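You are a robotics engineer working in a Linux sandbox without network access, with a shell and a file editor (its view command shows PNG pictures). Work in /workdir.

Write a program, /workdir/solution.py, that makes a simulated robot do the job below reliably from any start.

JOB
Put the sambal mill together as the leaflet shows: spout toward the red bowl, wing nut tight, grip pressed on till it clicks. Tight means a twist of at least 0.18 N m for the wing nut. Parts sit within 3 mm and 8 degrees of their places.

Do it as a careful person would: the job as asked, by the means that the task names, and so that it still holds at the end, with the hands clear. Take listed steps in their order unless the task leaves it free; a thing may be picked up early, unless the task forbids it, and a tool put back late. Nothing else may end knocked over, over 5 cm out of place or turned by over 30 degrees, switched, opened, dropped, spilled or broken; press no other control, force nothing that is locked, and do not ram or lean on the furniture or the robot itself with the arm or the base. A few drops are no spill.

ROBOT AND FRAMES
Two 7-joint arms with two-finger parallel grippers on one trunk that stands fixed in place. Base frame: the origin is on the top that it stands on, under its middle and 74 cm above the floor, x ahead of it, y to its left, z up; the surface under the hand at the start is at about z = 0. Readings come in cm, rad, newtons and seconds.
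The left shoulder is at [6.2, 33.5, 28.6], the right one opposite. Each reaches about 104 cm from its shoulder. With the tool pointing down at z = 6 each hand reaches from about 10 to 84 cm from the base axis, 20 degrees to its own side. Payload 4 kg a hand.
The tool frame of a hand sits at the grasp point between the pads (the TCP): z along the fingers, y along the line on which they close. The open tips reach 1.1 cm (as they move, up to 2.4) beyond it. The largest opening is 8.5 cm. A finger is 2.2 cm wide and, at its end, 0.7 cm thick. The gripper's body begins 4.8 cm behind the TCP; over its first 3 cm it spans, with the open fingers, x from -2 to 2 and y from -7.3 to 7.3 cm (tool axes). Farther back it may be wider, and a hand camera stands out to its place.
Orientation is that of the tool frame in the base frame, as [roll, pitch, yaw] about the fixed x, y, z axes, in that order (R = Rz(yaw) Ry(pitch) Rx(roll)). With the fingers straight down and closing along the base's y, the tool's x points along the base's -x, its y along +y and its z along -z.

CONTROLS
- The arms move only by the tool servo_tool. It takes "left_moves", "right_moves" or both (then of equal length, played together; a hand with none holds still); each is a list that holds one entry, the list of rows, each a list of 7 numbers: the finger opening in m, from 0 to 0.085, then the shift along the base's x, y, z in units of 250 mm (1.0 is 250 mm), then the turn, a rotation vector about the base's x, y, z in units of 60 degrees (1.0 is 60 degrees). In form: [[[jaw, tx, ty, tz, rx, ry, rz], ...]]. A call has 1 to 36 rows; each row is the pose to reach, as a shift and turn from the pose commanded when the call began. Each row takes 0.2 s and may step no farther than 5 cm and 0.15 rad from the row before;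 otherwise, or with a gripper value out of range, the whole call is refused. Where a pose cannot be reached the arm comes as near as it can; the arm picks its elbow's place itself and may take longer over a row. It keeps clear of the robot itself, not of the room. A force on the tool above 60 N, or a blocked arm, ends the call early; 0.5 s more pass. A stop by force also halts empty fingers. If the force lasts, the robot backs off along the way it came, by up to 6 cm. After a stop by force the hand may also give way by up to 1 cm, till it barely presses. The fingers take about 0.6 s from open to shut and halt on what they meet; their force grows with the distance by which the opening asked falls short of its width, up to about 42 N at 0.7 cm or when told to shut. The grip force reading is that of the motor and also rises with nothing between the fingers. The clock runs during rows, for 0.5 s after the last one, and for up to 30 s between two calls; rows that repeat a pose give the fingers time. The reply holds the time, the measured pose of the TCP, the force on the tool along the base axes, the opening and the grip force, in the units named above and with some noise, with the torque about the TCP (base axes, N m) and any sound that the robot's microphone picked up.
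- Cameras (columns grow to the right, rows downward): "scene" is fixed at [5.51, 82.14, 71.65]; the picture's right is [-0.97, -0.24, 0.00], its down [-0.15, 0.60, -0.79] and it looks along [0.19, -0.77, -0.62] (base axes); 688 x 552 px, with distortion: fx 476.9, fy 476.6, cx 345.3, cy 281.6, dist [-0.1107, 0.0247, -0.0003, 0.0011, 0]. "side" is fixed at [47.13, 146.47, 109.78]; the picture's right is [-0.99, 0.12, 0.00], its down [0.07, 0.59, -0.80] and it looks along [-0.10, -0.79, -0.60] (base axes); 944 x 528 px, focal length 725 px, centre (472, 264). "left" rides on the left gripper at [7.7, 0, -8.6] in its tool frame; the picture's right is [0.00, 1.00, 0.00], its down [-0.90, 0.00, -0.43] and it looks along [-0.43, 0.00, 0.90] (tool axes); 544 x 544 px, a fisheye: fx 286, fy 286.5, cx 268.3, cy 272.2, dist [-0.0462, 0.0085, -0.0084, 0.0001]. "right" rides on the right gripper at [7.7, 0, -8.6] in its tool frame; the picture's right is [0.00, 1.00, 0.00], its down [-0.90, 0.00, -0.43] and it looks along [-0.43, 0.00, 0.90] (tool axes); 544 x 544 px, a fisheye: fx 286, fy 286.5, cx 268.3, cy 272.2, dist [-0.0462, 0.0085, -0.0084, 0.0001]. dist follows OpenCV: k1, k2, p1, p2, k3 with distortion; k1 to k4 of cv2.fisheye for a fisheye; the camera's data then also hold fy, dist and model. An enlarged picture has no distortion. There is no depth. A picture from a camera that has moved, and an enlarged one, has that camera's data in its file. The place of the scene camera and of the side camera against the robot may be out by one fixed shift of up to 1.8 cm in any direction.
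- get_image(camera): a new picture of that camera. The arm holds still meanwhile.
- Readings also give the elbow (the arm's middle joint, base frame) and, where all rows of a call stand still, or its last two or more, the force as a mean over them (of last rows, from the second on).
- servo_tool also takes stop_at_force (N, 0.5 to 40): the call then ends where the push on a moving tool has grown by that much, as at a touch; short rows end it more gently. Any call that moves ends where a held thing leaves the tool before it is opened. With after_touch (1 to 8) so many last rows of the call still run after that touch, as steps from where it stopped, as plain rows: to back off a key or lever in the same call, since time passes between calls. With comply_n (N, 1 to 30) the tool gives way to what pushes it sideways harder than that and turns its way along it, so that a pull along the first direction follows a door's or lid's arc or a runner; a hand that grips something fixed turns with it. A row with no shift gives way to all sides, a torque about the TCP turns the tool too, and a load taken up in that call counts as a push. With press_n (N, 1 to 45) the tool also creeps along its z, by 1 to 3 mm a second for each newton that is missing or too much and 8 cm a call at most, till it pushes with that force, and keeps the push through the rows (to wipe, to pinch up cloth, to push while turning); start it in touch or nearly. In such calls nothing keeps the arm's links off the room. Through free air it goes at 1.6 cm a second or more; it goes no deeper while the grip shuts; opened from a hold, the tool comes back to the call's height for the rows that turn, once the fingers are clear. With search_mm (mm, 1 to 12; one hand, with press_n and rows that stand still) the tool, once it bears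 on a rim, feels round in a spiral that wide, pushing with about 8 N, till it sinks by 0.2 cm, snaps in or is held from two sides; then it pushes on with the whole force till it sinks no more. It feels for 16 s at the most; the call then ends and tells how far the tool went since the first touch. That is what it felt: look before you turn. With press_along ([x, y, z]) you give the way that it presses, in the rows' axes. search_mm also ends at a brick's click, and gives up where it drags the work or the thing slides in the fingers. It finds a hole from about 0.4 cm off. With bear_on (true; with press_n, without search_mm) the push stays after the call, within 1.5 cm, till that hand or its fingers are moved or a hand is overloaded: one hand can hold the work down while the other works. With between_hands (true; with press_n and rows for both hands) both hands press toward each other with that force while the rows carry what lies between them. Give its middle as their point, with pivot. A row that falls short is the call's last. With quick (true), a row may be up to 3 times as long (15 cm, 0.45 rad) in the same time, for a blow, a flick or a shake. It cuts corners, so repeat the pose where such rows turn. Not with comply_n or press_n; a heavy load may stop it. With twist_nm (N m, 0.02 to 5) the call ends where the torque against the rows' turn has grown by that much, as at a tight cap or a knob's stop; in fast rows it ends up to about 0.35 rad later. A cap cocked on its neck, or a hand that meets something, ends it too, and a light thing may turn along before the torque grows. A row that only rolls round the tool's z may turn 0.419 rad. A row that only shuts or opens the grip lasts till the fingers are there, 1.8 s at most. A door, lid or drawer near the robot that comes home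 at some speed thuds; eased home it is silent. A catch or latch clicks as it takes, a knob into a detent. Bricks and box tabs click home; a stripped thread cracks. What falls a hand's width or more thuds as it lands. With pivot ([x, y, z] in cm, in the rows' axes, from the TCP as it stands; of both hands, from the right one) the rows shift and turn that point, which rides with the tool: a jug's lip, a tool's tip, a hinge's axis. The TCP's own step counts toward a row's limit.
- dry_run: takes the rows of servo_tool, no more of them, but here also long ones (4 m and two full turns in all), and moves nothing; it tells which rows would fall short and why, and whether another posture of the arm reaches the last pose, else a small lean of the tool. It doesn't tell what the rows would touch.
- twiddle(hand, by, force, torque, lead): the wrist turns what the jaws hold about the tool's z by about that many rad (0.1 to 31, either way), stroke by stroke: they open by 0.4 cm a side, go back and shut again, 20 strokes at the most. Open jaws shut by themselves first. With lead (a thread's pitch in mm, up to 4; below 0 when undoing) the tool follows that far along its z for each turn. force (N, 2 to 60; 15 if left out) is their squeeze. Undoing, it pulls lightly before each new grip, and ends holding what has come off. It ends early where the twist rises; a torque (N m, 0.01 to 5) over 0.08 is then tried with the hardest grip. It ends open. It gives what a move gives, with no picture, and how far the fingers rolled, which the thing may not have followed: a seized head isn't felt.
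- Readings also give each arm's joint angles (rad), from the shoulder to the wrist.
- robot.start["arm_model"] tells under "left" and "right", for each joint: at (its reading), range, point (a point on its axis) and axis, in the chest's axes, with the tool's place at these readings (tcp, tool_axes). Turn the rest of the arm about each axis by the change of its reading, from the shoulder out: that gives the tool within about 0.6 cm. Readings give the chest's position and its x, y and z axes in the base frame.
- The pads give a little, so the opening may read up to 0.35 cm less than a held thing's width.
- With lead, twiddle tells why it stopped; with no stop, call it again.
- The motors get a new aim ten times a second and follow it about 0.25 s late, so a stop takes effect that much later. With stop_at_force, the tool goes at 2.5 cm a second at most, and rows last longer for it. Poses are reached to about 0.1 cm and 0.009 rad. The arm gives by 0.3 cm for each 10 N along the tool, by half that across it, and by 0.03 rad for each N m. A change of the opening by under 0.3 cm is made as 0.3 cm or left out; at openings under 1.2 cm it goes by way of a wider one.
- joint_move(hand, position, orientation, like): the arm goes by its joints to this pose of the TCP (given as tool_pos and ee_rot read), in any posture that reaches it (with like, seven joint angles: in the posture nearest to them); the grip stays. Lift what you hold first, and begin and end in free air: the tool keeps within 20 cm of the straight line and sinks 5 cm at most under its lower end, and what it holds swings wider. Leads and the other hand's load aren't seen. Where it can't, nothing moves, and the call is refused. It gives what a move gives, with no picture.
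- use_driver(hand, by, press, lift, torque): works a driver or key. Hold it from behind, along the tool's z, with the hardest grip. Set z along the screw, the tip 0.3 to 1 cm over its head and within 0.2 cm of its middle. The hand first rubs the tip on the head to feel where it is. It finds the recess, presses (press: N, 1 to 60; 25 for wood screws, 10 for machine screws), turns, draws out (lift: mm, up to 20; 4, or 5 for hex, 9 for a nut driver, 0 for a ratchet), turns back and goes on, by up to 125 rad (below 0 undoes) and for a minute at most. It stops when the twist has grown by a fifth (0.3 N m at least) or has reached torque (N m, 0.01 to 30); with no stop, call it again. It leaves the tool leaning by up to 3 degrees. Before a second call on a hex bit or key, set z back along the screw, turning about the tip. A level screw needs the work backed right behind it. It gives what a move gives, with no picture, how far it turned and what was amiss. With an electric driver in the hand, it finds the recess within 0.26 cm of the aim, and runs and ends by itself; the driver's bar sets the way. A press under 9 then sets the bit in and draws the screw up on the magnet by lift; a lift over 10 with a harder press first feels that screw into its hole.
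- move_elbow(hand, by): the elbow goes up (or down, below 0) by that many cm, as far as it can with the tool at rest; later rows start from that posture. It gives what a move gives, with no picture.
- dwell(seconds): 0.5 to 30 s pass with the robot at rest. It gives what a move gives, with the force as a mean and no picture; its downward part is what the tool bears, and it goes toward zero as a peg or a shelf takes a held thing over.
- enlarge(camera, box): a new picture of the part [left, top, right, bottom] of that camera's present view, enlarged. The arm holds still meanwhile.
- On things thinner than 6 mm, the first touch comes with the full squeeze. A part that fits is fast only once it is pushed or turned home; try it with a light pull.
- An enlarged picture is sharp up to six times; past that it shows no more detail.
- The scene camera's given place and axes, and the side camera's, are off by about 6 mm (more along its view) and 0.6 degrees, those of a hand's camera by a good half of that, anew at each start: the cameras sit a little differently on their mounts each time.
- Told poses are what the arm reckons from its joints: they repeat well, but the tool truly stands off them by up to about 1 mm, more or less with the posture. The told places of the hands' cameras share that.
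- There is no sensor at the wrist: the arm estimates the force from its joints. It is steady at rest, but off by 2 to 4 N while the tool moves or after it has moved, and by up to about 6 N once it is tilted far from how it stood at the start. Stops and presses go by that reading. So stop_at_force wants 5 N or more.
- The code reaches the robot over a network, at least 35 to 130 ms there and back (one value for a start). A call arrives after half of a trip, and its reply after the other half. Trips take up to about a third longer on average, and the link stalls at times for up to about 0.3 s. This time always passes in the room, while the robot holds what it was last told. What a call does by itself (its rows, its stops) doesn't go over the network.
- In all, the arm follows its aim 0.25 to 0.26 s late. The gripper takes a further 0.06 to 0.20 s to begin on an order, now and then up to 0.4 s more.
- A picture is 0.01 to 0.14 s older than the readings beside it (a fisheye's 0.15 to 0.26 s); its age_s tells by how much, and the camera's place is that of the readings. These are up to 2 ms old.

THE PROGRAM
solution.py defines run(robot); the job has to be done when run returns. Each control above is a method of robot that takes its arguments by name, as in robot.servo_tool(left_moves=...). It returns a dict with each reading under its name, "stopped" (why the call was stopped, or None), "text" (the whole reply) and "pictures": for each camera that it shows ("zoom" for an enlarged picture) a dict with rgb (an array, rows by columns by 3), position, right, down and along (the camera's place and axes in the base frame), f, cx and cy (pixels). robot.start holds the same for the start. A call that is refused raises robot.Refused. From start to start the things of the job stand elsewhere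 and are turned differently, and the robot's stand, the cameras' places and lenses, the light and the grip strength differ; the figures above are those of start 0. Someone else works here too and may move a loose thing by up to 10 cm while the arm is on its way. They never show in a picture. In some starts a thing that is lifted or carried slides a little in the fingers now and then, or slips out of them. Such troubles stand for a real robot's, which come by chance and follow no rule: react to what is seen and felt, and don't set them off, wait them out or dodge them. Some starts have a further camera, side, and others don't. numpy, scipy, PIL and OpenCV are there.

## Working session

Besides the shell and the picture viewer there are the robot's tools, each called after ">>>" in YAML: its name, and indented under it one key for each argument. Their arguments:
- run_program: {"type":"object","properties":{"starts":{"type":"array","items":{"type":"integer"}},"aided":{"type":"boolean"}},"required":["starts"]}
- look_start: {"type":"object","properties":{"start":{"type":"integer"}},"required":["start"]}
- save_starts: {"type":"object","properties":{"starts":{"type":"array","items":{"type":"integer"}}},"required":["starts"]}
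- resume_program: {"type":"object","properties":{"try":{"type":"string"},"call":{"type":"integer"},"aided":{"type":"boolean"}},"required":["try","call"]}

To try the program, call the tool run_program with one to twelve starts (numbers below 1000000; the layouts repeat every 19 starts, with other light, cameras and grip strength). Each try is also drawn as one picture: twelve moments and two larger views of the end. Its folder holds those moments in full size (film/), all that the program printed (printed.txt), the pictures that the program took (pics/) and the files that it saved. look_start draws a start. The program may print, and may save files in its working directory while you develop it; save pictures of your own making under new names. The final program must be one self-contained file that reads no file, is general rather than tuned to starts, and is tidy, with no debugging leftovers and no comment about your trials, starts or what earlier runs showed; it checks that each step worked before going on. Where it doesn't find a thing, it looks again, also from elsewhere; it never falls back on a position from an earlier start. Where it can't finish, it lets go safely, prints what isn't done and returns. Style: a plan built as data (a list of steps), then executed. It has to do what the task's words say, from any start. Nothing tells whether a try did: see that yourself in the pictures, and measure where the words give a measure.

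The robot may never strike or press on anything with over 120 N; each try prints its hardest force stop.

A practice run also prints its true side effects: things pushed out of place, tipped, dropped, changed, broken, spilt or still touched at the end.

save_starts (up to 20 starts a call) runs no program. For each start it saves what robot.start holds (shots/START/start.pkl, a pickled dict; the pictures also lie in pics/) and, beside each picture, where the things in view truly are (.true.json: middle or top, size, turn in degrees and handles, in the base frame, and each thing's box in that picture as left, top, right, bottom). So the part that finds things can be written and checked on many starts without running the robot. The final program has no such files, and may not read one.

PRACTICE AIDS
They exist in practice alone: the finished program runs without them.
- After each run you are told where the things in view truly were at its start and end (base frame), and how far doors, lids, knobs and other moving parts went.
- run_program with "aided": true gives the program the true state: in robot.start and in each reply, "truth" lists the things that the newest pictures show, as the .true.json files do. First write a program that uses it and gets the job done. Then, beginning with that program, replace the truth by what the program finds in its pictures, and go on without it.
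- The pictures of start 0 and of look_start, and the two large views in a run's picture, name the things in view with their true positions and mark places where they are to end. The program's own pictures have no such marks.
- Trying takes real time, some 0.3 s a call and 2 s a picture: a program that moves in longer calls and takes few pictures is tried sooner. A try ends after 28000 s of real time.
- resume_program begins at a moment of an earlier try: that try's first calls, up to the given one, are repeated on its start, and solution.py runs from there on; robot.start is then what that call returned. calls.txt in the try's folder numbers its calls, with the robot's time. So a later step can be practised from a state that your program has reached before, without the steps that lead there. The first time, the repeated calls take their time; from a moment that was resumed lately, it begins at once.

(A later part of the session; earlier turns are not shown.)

```bash
cd /workdir; cat runs/011_start0/log.txt
```

```text
[0. 0. 0.] 3 err [ 2 -2  3] [-3 -5 -2] [0.1 0.3 1.6]
[0. 0. 0.] 3 err [ 2 -2  3] [-3 -5 -2] [0.1 0.2 1.5]
[ 0.  0. -1.] 0.5 err [-1  0 -3] [-4 -3 -3] [0.  0.3 1.4]
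[ 0.   0.  -0.5] 0.1 err [0 0 0] [-3 -5 -3] [0.  0.6 1.8]
[ 0.   0.  -0.5] 0.1 err [ 2 -1  0] [-3 -5 -3] [-0.5  0.6  2.7]
[0.05 0.   0.  ] 3 err [-3 -1 -1] [-3 -5 -3] [-0.5  0.7  2.8]
[0.05 0.   0.  ] 3 err [1 4 0] [-3 -5 -3] [-0.4  0.6  2.5]
[0.05 0.   0.  ] 3 err [-5  3 -1] [-3 -5 -3] [-0.4  0.6  2.5]
[-0.05  0.    0.  ] 3 err [ 0  3 -1] [-3 -5 -3] [-0.4  0.6  2.6]
[-0.05  0.    0.  ] 3 err [-3  0 -2] [-3 -5 -3] [-0.2  0.8  2.5]
[-0.05  0.    0.  ] 3 err [ 2  0 -1] [-3 -5 -3] [-0.2  0.8  2.5]
[ 0.05  0.   -0.3 ] 0.1 err [-2  2 -2] [-3 -5 -3] [0.4 0.5 2.7]
[ 0.05  0.   -0.3 ] 0.1 err [-4  1  0] [-3 -5 -3] [0.3 0.3 1.8]
[-0.05  0.   -0.3 ] 0.1 err [ 1  2 -1] [-3 -5 -3] [0.8 0.  2.5]
[-0.05  0.   -0.3 ] 0.1 err [4 0 5] [-3 -5 -3] [ 1.1 -0.4  2.5]
[ 0.    0.05 -0.3 ] 0.1 err [ 4 -3  0] [-3 -5 -3] [ 1.1 -0.2  2.6]
[ 0.    0.05 -0.3 ] 0.1 err [ 1 -3  0] [-3 -5 -3] [0.9 0.4 2.2]
[ 0.  0. -4.] 0.5 err [-2 -1 -4] [-4 -3 -3] [0.5 0.9 3.5]
[ 0.  0. -4.] 0.5 err [-3 -4  1] [-3 -5 -3] [ 0.6 -0.1  2.7]
[ 0.  0. -1.] 0.1 err [-1 -4 -1] [-3 -5 -3] [0.1 1.1 2.2]
[0. 0. 1.] 0.5 err [ 0 -6 -1] [-3 -7 -3] [-0.6  0.9  0.4]
[ 0.   0.  -0.3] 0.1 err [1 1 3] [-3 -5 -3] [-0.6  1.2  1. ]
[0. 0. 0.] 3 err [ 3  0 -6] [ 0  5 -5] [-1.7  1.6  0.2]
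[0. 0. 0.] 3 err [ 3  0 -6] [ 0  5 -5] [-1.7  1.6  0.3]
[ 0.  0. -1.] 0.5 err [ 3  0 -3] [ 0  5 -5] [-1.7  2.   0.7]
[ 0.   0.  -0.5] 0.1 err [-1  1 -3] [ 0  5 -5] [-2.   1.2  0.5]
[ 0.   0.  -0.5] 0.1 err [ 0 -3 -1] [ 0  5 -5] [-1.9  0.5  0.7]
[0.05 0.   0.  ] 3 err [-5 -3  1] [ 0  5 -5] [-1.9  0.5  0.8]
[0.05 0.   0.  ] 3 err [2 2 2] [ 0  5 -5] [-2.   0.6  0.6]
[0.05 0.   0.  ] 3 err [-4  1  1] [ 0  5 -5] [-2.   0.6  0.5]
[-0.05  0.    0.  ] 3 err [1 1 2] [ 0  5 -5] [-1.9  0.5  0.5]
[-0.05  0.    0.  ] 3 err [-4 -2  1] [ 0  5 -5] [-1.3  0.9  0.6]
[-0.05  0.    0.  ] 3 err [ 1 -1  2] [ 0  5 -5] [-1.3  0.9  0.6]
[ 0.05  0.   -0.3 ] 0.1 err [-6 -1 -3] [ 0  5 -5] [-1.3  1.1 -0.1]
[ 0.05  0.   -0.3 ] 0.1 err [2 1 3] [ 0  5 -5] [-1.9  1.  -0.5]
[-0.05  0.   -0.3 ] 0.1 err [-2 -3  4] [ 0  5 -5] [-1.5  1.1 -0.2]
[-0.05  0.   -0.3 ] 0.1 err [ 2 -1  1] [ 0  5 -5] [-1.3  0.7  0.1]
[ 0.    0.05 -0.3 ] 0.1 err [2 2 3] [ 0  4 -5] [-0.8  0.4  0. ]
[ 0.    0.05 -0.3 ] 0.1 err [ 3 -3 -1] [ 0  5 -5] [-1.1  0.2  0.2]
[ 0.  0. -4.] 0.5 err [ 2  1 -2] [ 0  5 -5] [-0.3  0.5  0.2]
[ 0.  0. -4.] 0.5 err [ 6 -1 -2] [ 0  5 -5] [-0.2  0.6  0. ]
[ 0.  0. -1.] 0.1 err [-1  1  0] [ 0  5 -5] [-0.1  1.9  0.1]
[0. 0. 1.] 0.5 err [-5  4  0] [ 0  4 -5] [ 0.6  0.9 -1.3]
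[ 0.   0.  -0.3] 0.1 err [0 2 0] [ 0  5 -5] [0.3 1.2 0.4]
```

```bash
cd /workdir && wc -l src/*.py dev/*.py && cat src/00_head.py src/10_geom.py src/20_arm.py
```

```text
    24 src/00_head.py
   122 src/10_geom.py
   134 src/20_arm.py
   127 src/30_shapes.py
   131 src/40_parts.py
   220 src/50_views.py
   106 src/60_hand.py
    75 src/70_routes.py
    70 src/75_survey.py
   112 src/80_cell.py
    44 src/85_moves.py
    17 dev/common.py
     7 dev/d1.py
    11 dev/d2.py
     4 dev/d3.py
    17 dev/d4.py
     9 dev/d5.py
    10 dev/d6.py
    14 dev/d7.py
   107 dev/dims.py
    20 dev/e1.py
    15 dev/e2.py
    45 dev/joint.py
    67 dev/lib0.py
    13 dev/lib1.py
    36 dev/meas.py
    10 dev/mont.py
    12 dev/o1.py
    15 dev/o2.py
    16 dev/o3.py
    24 dev/o4.py
    11 dev/offline.py
    99 dev/old_shapes.py
   216 dev/old_views.py
    11 dev/p1.py
    27 dev/p2.py
    25 dev/p3.py
    48 dev/p4.py
    84 dev/r_exp.py
    32 dev/r_survey.py
    11 dev/t_arm.py
    16 dev/t_plan.py
  2214 total
"""Assemble the sambal mill as its leaflet shows.

The hand cameras find the mill and its parts by fitting edge models. Each part
is then picked up, measured in the fingers, lined up with the spindle (or the
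crank pin), lowered until it is seated, and checked. The job is the list PLAN
near the end of this file. Lengths are in cm, angles in rad, poses are 4x4.
"""
import itertools
from dataclasses import dataclass, field

import cv2
import numpy as np
from scipy import ndimage
from scipy.sparse import csgraph
from scipy.spatial.transform import Rotation

DEG = np.pi / 180
UP = np.array([0.0, 0.0, 1.0])


class Trouble(Exception):
    """A step did not work out; it may be tried again."""


# ---------------------------------------------------------------- geometry

def frame(at=(0, 0, 0), yaw=0.0, pitch=0.0, roll=0.0):
    pose = np.eye(4)
    pose[:3, :3] = Rotation.from_euler("xyz", [roll, pitch, yaw]).as_matrix()
    pose[:3, 3] = at
    return pose


def inverse(pose):
    return np.linalg.inv(pose)


def shifted(pose, by):
    pose = pose.copy()
    pose[..., :3, 3] += by
    return pose


def nudged(pose, step):
    """The pose shifted by step[:3] and turned in place by step[3:], in its parent's axes."""
    pose = shifted(pose, step[:3])
    pose[:3, :3] = Rotation.from_rotvec(step[3:]).as_matrix() @ pose[:3, :3]
    return pose


def difference(start, goal):
    """The step that nudges start onto goal."""
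    turn = Rotation.from_matrix(goal[:3, :3] @ start[:3, :3].T).as_rotvec()
    return np.r_[goal[:3, 3] - start[:3, 3], turn]


def apply(pose, points):
    if np.ndim(points) == 1:
        return pose[..., :3, :3] @ points + pose[..., :3, 3]
    return np.asarray(points, float) @ np.swapaxes(pose[..., :3, :3], -1, -2) + pose[..., None, :3, 3]


def unit(v):
    return v / np.maximum(np.linalg.norm(v, axis=-1, keepdims=True), 1e-9)


def wrap(angle, period=2 * np.pi):
    return (angle + period / 2) % period - period / 2


def yaw_of(pose):
    return np.arctan2(pose[1, 0], pose[0, 0])


def tilt_of(pose):
    return np.arccos(np.clip(pose[2, 2], -1, 1))


def pointing_down(at, yaw, lean=0.0, roll=0.0):
    """A tool pose with the camera side toward yaw and the wrist leaning to that side by lean."""
    return frame(at, yaw, lean) @ frame(roll=np.pi + roll)


def along(a, b, count):
    return np.linspace(np.asarray(a, float), np.asarray(b, float), count)


def balls(centres, radius):
    centres = np.asarray(centres, float).reshape(-1, 3)
    return np.c_[centres, np.full(len(centres), radius)]


def carry(pose, balls):
    return np.c_[apply(pose, balls[:, :3]), balls[:, 3]]


def grid(xs, ys, zs):
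    return list(itertools.product(xs, ys, zs))


# ---------------------------------------------------------------- obstacles
# An obstacle is a function that gives the signed distance of points from it.

def _outside(gaps):
    return np.linalg.norm(np.maximum(gaps, 0), axis=-1) + np.minimum(gaps.max(axis=-1), 0)


def box(pose, low, high):
    middle, half = (np.add(high, low) / 2, np.subtract(high, low) / 2)
    return lambda p: _outside(np.abs((p - pose[:3, 3]) @ pose[:3, :3] - middle) - half)


def drum(pose, radius, bottom, top, bore=-np.inf):
    def distance(p):
        p = (p - pose[:3, 3]) @ pose[:3, :3]
        out = np.hypot(p[..., 0], p[..., 1])
        return _outside(np.stack([np.maximum(out - radius, bore - out),
                                  np.abs(p[..., 2] - (top + bottom) / 2) - (top - bottom) / 2], -1))
    return distance


def rod_distance(p, a, b):
    t = np.clip(np.sum((p - a) * (b - a), -1, keepdims=True)
                / np.maximum(np.sum((b - a) ** 2, -1, keepdims=True), 1e-9), 0, 1)
    return np.linalg.norm(p - a - t * (b - a), axis=-1)


def rod(a, b, radius):
    return lambda p: rod_distance(p, np.asarray(a, float), np.asarray(b, float)) - radius


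def wall(point, normal):
    return lambda p: (p - point) @ normal


def padded(obstacle, margin):
    return lambda p: obstacle(p) - margin


TRUNK = [drum(frame(), 5.3, 0, 4.8), drum(frame(), 3.8, 0, 9),
         box(frame(), (-11, -2.9, 7.8), (6.4, 2.9, 10.5)),
         rod((0, 0, 10), (-16, 0, 71), 2.2), rod((-16, 0, 71), (-11, 0, 85), 8)]
TRUNK_BALLS = np.vstack([balls([(0, 0, 1), (0, 0, 3.5)], 5.4), balls(along((-9, 0, 9), (4.5, 0, 9), 5), 3.4),
                         balls(along((0, 0, 10), (-16, 0, 71), 18), 2.6)])


# ---------------------------------------------------------------- arm and gripper shape

OPEN = 8.5


def fingertip(opening):
    """How far the fingertips reach beyond the TCP."""
    return np.sqrt(5.75 ** 2 - (opening / 2 - 0.57) ** 2) - 3.3


def finger_balls(opening):
    """Balls (x, y, z, radius) in the tool frame that fill both fingers and their links."""
    half, tip = opening / 2, fingertip(opening)
    shut = 0.8 * (1 - opening / OPEN)
    knuckle = (3.06 + 3.15 * np.cos(shut) + 0.61 * np.sin(shut),
               -8.35 + 3.15 * np.sin(shut) - 0.61 * np.cos(shut))
    side = [balls(grid((-0.75, 0, 0.75), [half + 0.35], tip - np.linspace(0.35, 3.4, 6)), 0.37),
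            balls(grid((-0.3, 0.3), [half + 0.85], tip - np.array([0.9, 1.9, 2.9])), 0.5)]
    for x in (-1, 1):
        side += [balls(along((1.25 * x, 1.32, -7.75), (0.9 * x, half + 0.75, tip - 4.4), 6), 0.7),
                 balls(along((0.7 * x, half + 2.5, tip - 4.9), (0.7 * x, *knuckle), 5), 0.75)]
    side = np.vstack(side)
    return np.vstack([side, side * (1, -1, 1, 1)])


BODY_BALLS = np.vstack([
    balls(grid([0], (-1.2, 1.2), [-6.2]), 1.5), balls(grid([0], (-2.6, 0, 2.6), [-8.3]), 1.7),
    balls([(2.8 * np.cos(a), 2.8 * np.sin(a), -10.3) for a in np.arange(8) * np.pi / 4], 1.1),
    balls(along((0, 0, -12.7), (0, 0, -23), 5), 3.95), balls([(0, 0, -26.5)], 4.6),
    balls(grid([-4.85], (-1.1, 0, 1.1), (-8.4, -10, -11.6)), 0.7),
    balls([(8.3, 0, -9.8)], 2.15), balls([(5.3, 0, -11.4)], 0.9),
    balls(grid([6.3], (-3, 0, 3), [-14.8]), 2.1)])


def hand_balls(opening, margin=0.5):
    return np.vstack([finger_balls(opening), BODY_BALLS + (0, 0, 0, margin)])


def _about(axis, angle):
    """Rotation matrices about y (1) or z (2)."""
    i, j = ((2, 0), (0, 1))[axis - 1]
    m = np.zeros(angle.shape + (3, 3))
    m[..., axis, axis] = 1
    m[..., i, i] = m[..., j, j] = np.cos(angle)
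    m[..., j, i] = np.sin(angle)
    m[..., i, j] = -np.sin(angle)
    return m


def _zyz(m):
    return np.stack([np.arctan2(m[..., 1, 2], m[..., 0, 2]), np.arccos(np.clip(m[..., 2, 2], -1, 1)),
                     np.arctan2(m[..., 2, 1], -m[..., 2, 0])], -1)


class Arm:
    """The arm as ball joint, hinge and ball joint; sizes come from the robot's own model."""

    def __init__(self, start, side):
        model = start["arm_model"][side]
        chest = frame(start["chest position"])
        chest[:3, :3] = np.array(start["chest axes"]).T
        points, axes = apply(chest, model["point"]), np.array(model["axis"]) @ chest[:3, :3].T
        links = unit(np.array([UP, points[3] - points[1], points[5] - points[3], points[6] - points[5]]))
        self.signs = np.ones(7)
        self.signs[::2] = np.sign(np.sum(links * axes[::2], axis=1))
        self.shoulder = np.r_[points[0, :2], points[1, 2]]
        self.upper, self.fore = np.linalg.norm(points[[3, 5]] - points[[1, 3]], axis=1)
        self.hand = np.linalg.norm(apply(chest, model["tcp"]) - points[5])
        self.limits = np.array(model["range"])
        self.column = drum(frame(self.shoulder), 5.0, -self.shoulder[2], 6)

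    def joints(self, tool, swivel=0.0):
        """Joint angles for tool poses, the elbow swivelled away from its highest place."""
        reach = tool[..., :3, 3] - self.hand * tool[..., :3, 2] - self.shoulder
        line = unit(reach)
        span = np.clip(np.linalg.norm(reach, axis=-1, keepdims=True),
                       self.upper - self.fore + 0.1, self.upper + self.fore - 1e-3)
        out = (self.upper ** 2 + span ** 2 - self.fore ** 2) / (2 * span)
        high = unit(UP - line[..., 2:] * line)
        aside = np.cos(swivel) * high + np.sin(swivel) * np.cross(line, high)
        elbow = out * line + np.sqrt(self.upper ** 2 - out ** 2) * aside
        upper, fore = unit(elbow), unit(span * line - elbow)
        hinge = unit(np.cross(upper, fore))
        first = _zyz(np.stack([np.cross(hinge, upper), hinge, upper], -1))
        first = np.where(np.abs(first[..., 2:]) > np.pi / 2, wrap(first * (1, -1, 1) + (np.pi, 0, np.pi)), first)
        last = _zyz(np.stack([np.cross(hinge, fore), hinge, fore], -2) @ tool[..., :3, :3] * (-1, -1, 1))
        bend = np.arccos(np.clip(np.sum(upper * fore, -1, keepdims=True), -1, 1))
        return np.concatenate([first, bend, last], -1) * self.signs

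    def posture(self, joints):
        """Elbow, wrist and tool pose for joint angles."""
        angles = joints * self.signs
        turn, at, places = np.eye(3), self.shoulder, []
        for k, length in enumerate((self.upper, self.fore, self.hand)):
            turn = turn @ _about(2, angles[..., 2 * k]) @ _about(1, angles[..., 2 * k + 1])
            at = at + length * turn[..., 2]
            places.append(at)
        tool = np.zeros(joints.shape[:-1] + (4, 4))
        tool[..., :3, :3] = turn @ _about(2, angles[..., 6] + np.pi)
        tool[..., :3, 3], tool[..., 3, 3] = at, 1
        return places[0], places[1], tool

    def slack(self, joints):
        """The least distance of a joint from its stops."""
        room = np.minimum(joints - self.limits[:, 0], self.limits[:, 1] - joints)
        room[..., 3::2] = np.minimum(room[..., 3::2], np.abs(joints[..., 3::2]) - 0.3)
        return room.min(axis=-1)

    def balls(self, joints, opening):
        """Balls in the base frame that cover the arm and its hand."""
        elbow, wrist, tool = self.posture(joints)
        return np.vstack([balls(along(self.shoulder * (1, 1, 0), self.shoulder, 7), 5.0),
                          balls(along(self.shoulder, elbow, 9), 6.0), balls(along(elbow, wrist, 8), 5.5),
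                          carry(tool, hand_balls(opening, 0.1))])

    def obstacles(self, joints):
        elbow, wrist, tool = self.posture(joints)
        return [self.column, rod(self.shoulder, elbow, 7), rod(elbow, wrist, 6.5),
                rod(wrist, tool[:3, 3], 5), rod(apply(tool, (2, 0, -14)), apply(tool, (2, 0, -6)), 9.5)]

    def clearance(self, joints, carried, obstacles):
        """The least gap between the arm, with the balls that ride on its tool, and the obstacles."""
        elbow, wrist, tool = self.posture(joints)
        riding = apply(tool, carried[:, :3])
        share = np.linspace(0, 1, 6)[:, None]
        links = np.concatenate([self.shoulder + (0.4 + 0.6 * share) * (elbow - self.shoulder)[..., None, :],
                                elbow[..., None, :] + share * (wrist - elbow)[..., None, :]], -2)
        centres = np.concatenate([riding, links], -2)
        radii = np.r_[carried[:, 3], np.full(6, 8.0), np.linspace(8.5, 6.5, 6)]
        gaps = [(obstacle(centres) - radii).min(axis=-1) for obstacle in obstacles]
        own = np.minimum(self.column(riding), rod_distance(riding, self.shoulder, elbow[..., None, :]) - 5.5)
        return np.min(gaps + [(own - carried[:, 3]).min(axis=-1) - 1.0], axis=0)
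```

```bash
cd /workdir && cat src/30_shapes.py src/40_parts.py
```

```text
# ---------------------------------------------------------------- edge models
# Edges are arrays of short segments, each a pair of points.

def strokes(corners, step):
    points = [along(a, b, 2 + int(np.linalg.norm(b - a) / step)) for a, b in zip(corners, corners[1:])]
    return np.vstack([np.stack([line[:-1], line[1:]], 1) for line in points])


def ring(radius, z, sides, step):
    count = sides or max(32, int(2 * np.pi * radius / step))
    angles = (np.arange(count + 1) + 0.5) * 2 * np.pi / count
    radius = radius / np.cos(np.pi / count)
    corners = np.c_[radius * np.cos(angles), radius * np.sin(angles), np.full(count + 1, z)]
    return strokes(corners, step) if sides else np.stack([corners[:-1], corners[1:]], 1)


class Solid:
    """A body made from a closed flat outline; a hole counts as a little wider, a body as narrower."""
    CELL = 0.02

    def __init__(self, outline, at=None):
        self.outline = np.array(outline, float)
        self.place = frame() if at is None else at
        self.home = inverse(self.place)
        self.corner = self.outline.min(axis=0) - 4 * self.CELL
        cells = np.round((self.outline - self.corner) / self.CELL).astype(np.int32)
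        filled = cv2.fillPoly(np.zeros(cells.max(axis=0)[::-1] + 5, np.uint8), [cells], 1)
        self.filled = np.array([change(filled, np.ones((5, 5), np.uint8)) for change in (cv2.erode, cv2.dilate)], bool)

    def covers(self, across, up, hole):
        column, row = (np.clip((value - low) / self.CELL + 0.5, 0, size - 1).astype(int)
                       for value, low, size in zip((across, up), self.corner, self.filled.shape[::-1]))
        return self.filled[int(hole), row, column]


class Turned(Solid):
    """A (radius, height) outline swept round z: smoothly, or as a polygon with a flat toward x.

    The corners listed in soft are rounded, and notch is half the width of an opening toward x.
    """

    def __init__(self, outline, sides=0, at=None, soft=(), notch=0.0):
        super().__init__([(radius or -0.1, z) for radius, z in outline], at)
        self.sides, self.soft, self.notch = sides, soft, notch

    def in_notch(self, p):
        return (p[..., 0] > 0) & (np.abs(p[..., 1]) < self.notch)

    def holds(self, points, hole=False):
        p = apply(self.home, points)
        radius = np.hypot(p[..., 0], p[..., 1])
        if self.sides:
            radius = radius * np.cos(wrap(np.arctan2(p[..., 1], p[..., 0]), 2 * np.pi / self.sides))
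        return self.covers(radius, p[..., 2], hole) & ~self.in_notch(p)

    def edges(self, eye, step):
        """The creases, and the outline as seen from the eye."""
        x, y, z = apply(self.home, eye)
        found = []
        for k, (r0, z0) in enumerate(self.outline):
            (r_, z_), (r1, z1) = self.outline[k - 1], self.outline[(k + 1) % len(self.outline)]
            if r0 > 0:
                line = ring(r0, z0, self.sides, step)
                out = line.mean(axis=1)[:, :2] @ (x, y) / r0 - r0
                facing = ((z0 - z_) * out - (r0 - r_) * (z - z0)) * ((z1 - z0) * out - (r1 - r0) * (z - z0))
                found.append(line[facing < 0] if k in self.soft else line)
            if min(r0, r1) <= 0 or z0 == z1:
                continue
            if self.sides:
                angles = (np.arange(self.sides) + 0.5) * 2 * np.pi / self.sides
                r0, r1 = np.array([r0, r1]) / np.cos(np.pi / self.sides)
            else:
                lean = (r0 + (r1 - r0) / (z1 - z0) * (z - z0)) / max(np.hypot(x, y), 1e-6)
                angles = np.arctan2(y, x) + np.arccos(lean) * np.array([-1, 1]) if abs(lean) < 1 else ()
            found += [strokes(np.array([(r0 * np.cos(a), r0 * np.sin(a), z0),
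                                        (r1 * np.cos(a), r1 * np.sin(a), z1)]), step) for a in angles]
        found = np.vstack(found)
        return apply(self.place, found[~self.in_notch(found.mean(axis=1))])


class Slab(Solid):
    """An (x, z) outline that reaches from y = near to y = far."""

    def __init__(self, outline, near, far, at=None):
        super().__init__(outline, at)
        self.near, self.far = near, far

    def holds(self, points, hole=False):
        p = apply(self.home, points)
        between = np.abs(2 * p[..., 1] - self.near - self.far) < abs(self.far - self.near) - 4 * self.CELL
        return between & self.covers(p[..., 0], p[..., 2], hole)

    def edges(self, eye, step):
        faces = np.array([np.insert(self.outline, 1, y, axis=1) for y in (self.near, self.far)])
        lines = [np.vstack([face, face[:1]]) for face in faces] + list(faces.swapaxes(0, 1))
        return apply(self.place, np.vstack([strokes(line, step) for line in lines]))


def tube(inner, outer, bottom, top, **options):
    return Turned([(inner, bottom), (outer, bottom), (outer, top), (inner, top)], **options)


def block(low, high):
    (x0, y0, z0), (x1, y1, z1) = low, high
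    return Slab([(x0, z0), (x1, z0), (x1, z1), (x0, z1)], y0, y1)


@dataclass
class Shape:
    solids: list
    holes: list = field(default_factory=list)     # solids cut out of the others
    plain: list = field(default_factory=list)     # solids that hide edges but show none

    def edge_points(self, eye, step):
        """Points on the edges and the edges' directions there."""
        found = np.vstack([solid.edges(eye, step) for solid in self.solids + self.holes])
        return found.mean(axis=1), unit(found[:, 1] - found[:, 0])

    def hides(self, points, eye):
        steps = np.r_[np.arange(0.04, 0.6, 0.06), np.arange(0.6, 6, 0.13), np.arange(6, 22, 0.3)]
        path = points[:, None] + unit(eye - points)[:, None] * steps[:, None]
        inside = np.any([solid.holds(path) for solid in self.solids + self.plain], axis=0)
        for hole in self.holes:
            inside &= ~hole.holds(path, True)
        return inside.any(axis=1)


# ---------------------------------------------------------------- the mill and its parts
# Each thing's frame lies on its axis, at its underside. The mill's y points at the bowl.

@dataclass(eq=False)
class Thing:
    name: str
    shape: Shape
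    bulk: list               # drums (x, radius, bottom, top, perhaps a bore) that enclose it
    period: float = 0.0      # the turn about z after which it is the same; 0 if it is round

    def obstacles(self, pose):
        return [drum(pose @ frame((x, 0, 0)), *size) for x, *size in self.bulk]

    def balls(self):
        return np.array([(x, 0, (bottom + top) / 2, np.hypot(radius, (top - bottom) / 2))
                         for x, radius, bottom, top, *_ in self.bulk])

    def outline(self):
        """Points round the thing."""
        return np.array([(x + radius * np.cos(a), radius * np.sin(a), z) for x, radius, bottom, top, *_ in self.bulk
                         for z in (bottom, top) for a in np.arange(8) * np.pi / 4])

    def turns(self, step=15 * DEG):
        """The turns about z that leave it as it is."""
        return np.arange(0, 2 * np.pi - 1e-6, self.period or step)


@dataclass(eq=False)
class Part(Thing):
    width: float = 0.0       # across where the fingers hold it
    holds: list = None       # (cost, tool pose in the part's frame)


def hold(at, width, yaws, lean=0, roll=0, back=0.0, aside=0.0, cost=0.0):
    """Holds that touch the point at with the pads' point back from the tips and aside from the middle."""
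    tool = pointing_down(at, 0, lean * DEG, roll * DEG) @ frame((-aside, 0, back - fingertip(width)))
    return [(cost, frame(yaw=yaw * DEG) @ tool) for yaw in yaws]


def reversed_holds(holds):
    return [(cost, tool @ frame(yaw=np.pi)) for cost, tool in holds]


ALL_ROUND = range(0, 360, 15)
SIXTH = 60 * DEG
SPINDLE_TOP = 20.85
CRANK_PIN = np.array([10.0, 0, 0])
HEX_TURN = frame(yaw=np.pi / 2)

MILL = Thing(
    "mill base",
    Shape([block((-5.9, -6.37, 0), (5.9, 6.37, 0.9)), tube(0, 3.4, 4.9, 5.5),
           Turned([(0, 5.5), (0.955, 5.5), (0.955, 7.9), (0.83, 8.1), (0, 8.1)], 6, HEX_TURN),
           Turned([(0, 8.1), (0.4, 8.1), (0.4, 20.62), (0.24, SPINDLE_TOP), (0, SPINDLE_TOP)], soft=(2,))]
          + [tube(0, 0.48, 0.9, 1.36, sides=6, at=frame(at, np.pi / 2)) for at in grid((-4.7, 4.7), (-5.32, 5.32), [0])],
          plain=[Turned([(0, 0.9), (3.3, 0.9), (1.9, 2.2), (1.9, 4.9), (0, 4.9)])]),
    [(0, 8.7, 0, 1.4), (0, 3.4, 0, 5.5), (0, 1.1, 0, 8.1), (0, 0.4, 0, SPINDLE_TOP)], np.pi)

BOWL = Thing(
    "red bowl", Shape([Turned([(0, 0), (2.6, 0), (4.0, 1.8), (4.55, 4.1), (4.2, 4.1), (3.7, 1.9), (2.4, 0.4), (0, 0.4)],
                              soft=(2, 5, 6))]),
    [(0, 4.6, 0, 4.1)])

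PAN = Part(
    "spouted pan",
    Shape([Turned([(0, 0), (5.26, 0), (5.51, 2.38), (5.26, 2.38), (5.0, 0.36), (0, 0.36)], notch=1.5),
           block((5.0, -1.33, 0), (9.2, 1.33, 0.34))]
          + [Slab([(5.2, 0), (9.2, 0), (9.2, 1.0), (5.2, 2.3)], 1.33 * y, 1.6 * y) for y in (-1, 1)],
          holes=[tube(0, 1.0, 0, 0.36, sides=6)], plain=[block((-1.5, -1.5, 0), (5.1, 1.5, 0.36))]),
    [(0, 5.5, 0, 2.4, 4.9), (0, 5.3, 0, 0.4), (7.6, 2.3, 0, 2.0)], 2 * np.pi, 3.2,
    hold((7.9, 0, 0.25), 3.2, [0], 10, aside=1.1) + hold((7.9, 0, 0.25), 3.2, [0], 25, aside=1.1, cost=0.2)
    + hold((7.9, 0, 0.25), 3.2, [180], -5, aside=-1.1, cost=0.8)
    + hold((7.9, 0, 0.25), 3.2, [180], -35, aside=-1.1, cost=0.8))

LOWER_BURR = Part(
    "lower burr", Shape([Turned([(0.45, 0), (2.8, 0), (2.8, 3.0), (1.18, 3.0), (1.18, 2.7), (0.45, 2.7)])]),
    [(0, 2.8, 0, 3.0)], 0.0, 5.6,
    hold((0, 0, 1.9), 5.6, ALL_ROUND, 39, back=1.0) + hold((0, 0, 0.6), 5.6, ALL_ROUND))

SPACER = Part(
    "brass spacer", Shape([tube(0.45, 1.1, 0, 0.6)]), [(0, 1.1, 0, 0.6)], 0.0, 2.2,
    hold((0, 0, 0.3), 2.2, ALL_ROUND, 39, back=0.5, aside=0.5) + hold((0, 0, 0.12), 2.2, ALL_ROUND))

UPPER_BURR = Part(
    "upper burr",
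    Shape([Turned([(0, 0), (2.8, 0), (2.8, 1.6), (2.255, 1.6), (2.255, 2.4), (1.25, 2.4), (1.25, 7.8), (0, 7.8)]),
           tube(0, 0.805, 7.8, 9.4, sides=6)], holes=[tube(0, 0.45, 0, 9.4)]),
    [(0, 2.8, 0, 2.4), (0, 1.25, 2.4, 6), (0, 1.25, 6, 9.4)], SIXTH, 2.5,
    hold((0, 0, 5.6), 2.5, ALL_ROUND))

HOPPER = Part(
    "hopper",
    Shape([Turned([(2.35, 0), (2.71, 0), (2.71, 2.0), (4.82, 5.3), (4.82, 5.8), (4.51, 5.8), (4.51, 5.3), (2.35, 2.1)])]),
    [(0, 2.8, 0, 2.0), (0, 3.9, 2.0, 3.8), (0, 4.82, 3.8, 5.8)], 0.0, 0.45,
    hold((0, -3.6, 3.8), 0.45, ALL_ROUND, roll=28) + reversed_holds(hold((0, -3.6, 3.8), 0.45, ALL_ROUND, roll=28)))

CRANK = Part(
    "crank",
    Shape([tube(0, 1.54, 0, 1.6), block((1.0, -0.7, 0), (9.5, 0.7, 1.0)), tube(0, 1.18, 0, 1.0, at=frame(CRANK_PIN)),
           Turned([(0, 1.0), (0.4, 1.0), (0.4, 2.82), (0.29, 3.0), (0, 3.0)], at=frame(CRANK_PIN), soft=(2,))],
          holes=[tube(0, 0.842, 0, 1.6, sides=6)]),
    [(0, 1.55, 0, 1.6), *[(x, 0.95, 0, 1.0) for x in np.arange(2, 9, 1.3)], (10, 1.2, 0, 1.0), (10, 0.4, 0, 3.0)],
    2 * np.pi, 1.4,
    hold((3.2, 0, 0.2), 1.4, [180]) + hold((3.2, 0, 0.2), 1.4, [0], cost=0.8)
    + hold((6.0, 0, 0.2), 1.4, [180], cost=0.4) + hold((6.0, 0, 0.2), 1.4, [0], cost=1.0))

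WASHER = Part(
    "nylon washer", Shape([tube(0.45, 1.46, 0, 0.9)]), [(0, 1.46, 0, 0.9)], 0.0, 2.9,
    hold((0, 0, 0.15), 2.9, ALL_ROUND))

WING = [(0.8, 0.17), (1.6, 0.4), (2.02, 1.77), (1.85, 2.08), (1.18, 2.08), (0.78, 1.4)]
NUT = Part(
    "wing nut", Shape([tube(0.43, 0.9, 0, 1.4)] + [Slab(WING, -0.17, 0.17, frame(yaw=yaw)) for yaw in (0, np.pi)]),
    [(0, 0.9, 0, 1.4), (-1.4, 0.65, 0, 2.1), (1.4, 0.65, 0, 2.1)], np.pi, 1.8,
    hold((0, 0, 0.2), 1.8, [0, 180]))

GRIP = Part(
    "crank grip",
    Shape([Turned([(0, 0), (1.18, 0), (1.19, 2.0), (1.5, 4.54), (1.26, 5.55), (1.0, 5.8), (0, 5.8)], soft=(2, 3, 4, 5))]),
    [(0, 1.2, 0, 2.8), (0, 1.5, 2.8, 5.8)], 0.0, 3.0,
    hold((0, 0, 2.9), 3.0, ALL_ROUND))

PARTS = [PAN, LOWER_BURR, SPACER, UPPER_BURR, HOPPER, CRANK, WASHER, NUT, GRIP]

PEG_BOARD = Thing(
    "peg board", Shape([block((-5.5, -2.5, 0), (5.5, 2.5, 0.7))]),
    [(-2.8, 3.7, 0, 0.7), (2.8, 3.7, 0, 0.7), (-2.8, 0.7, 0, 1.6), (2.8, 0.7, 0, 1.6)], np.pi)

LEAFLET = Thing("leaflet", Shape([Slab([(0, 0.1), (14.9, 26.4), (14.95, 26.4)], -21, 21)]), [], 2 * np.pi)
```

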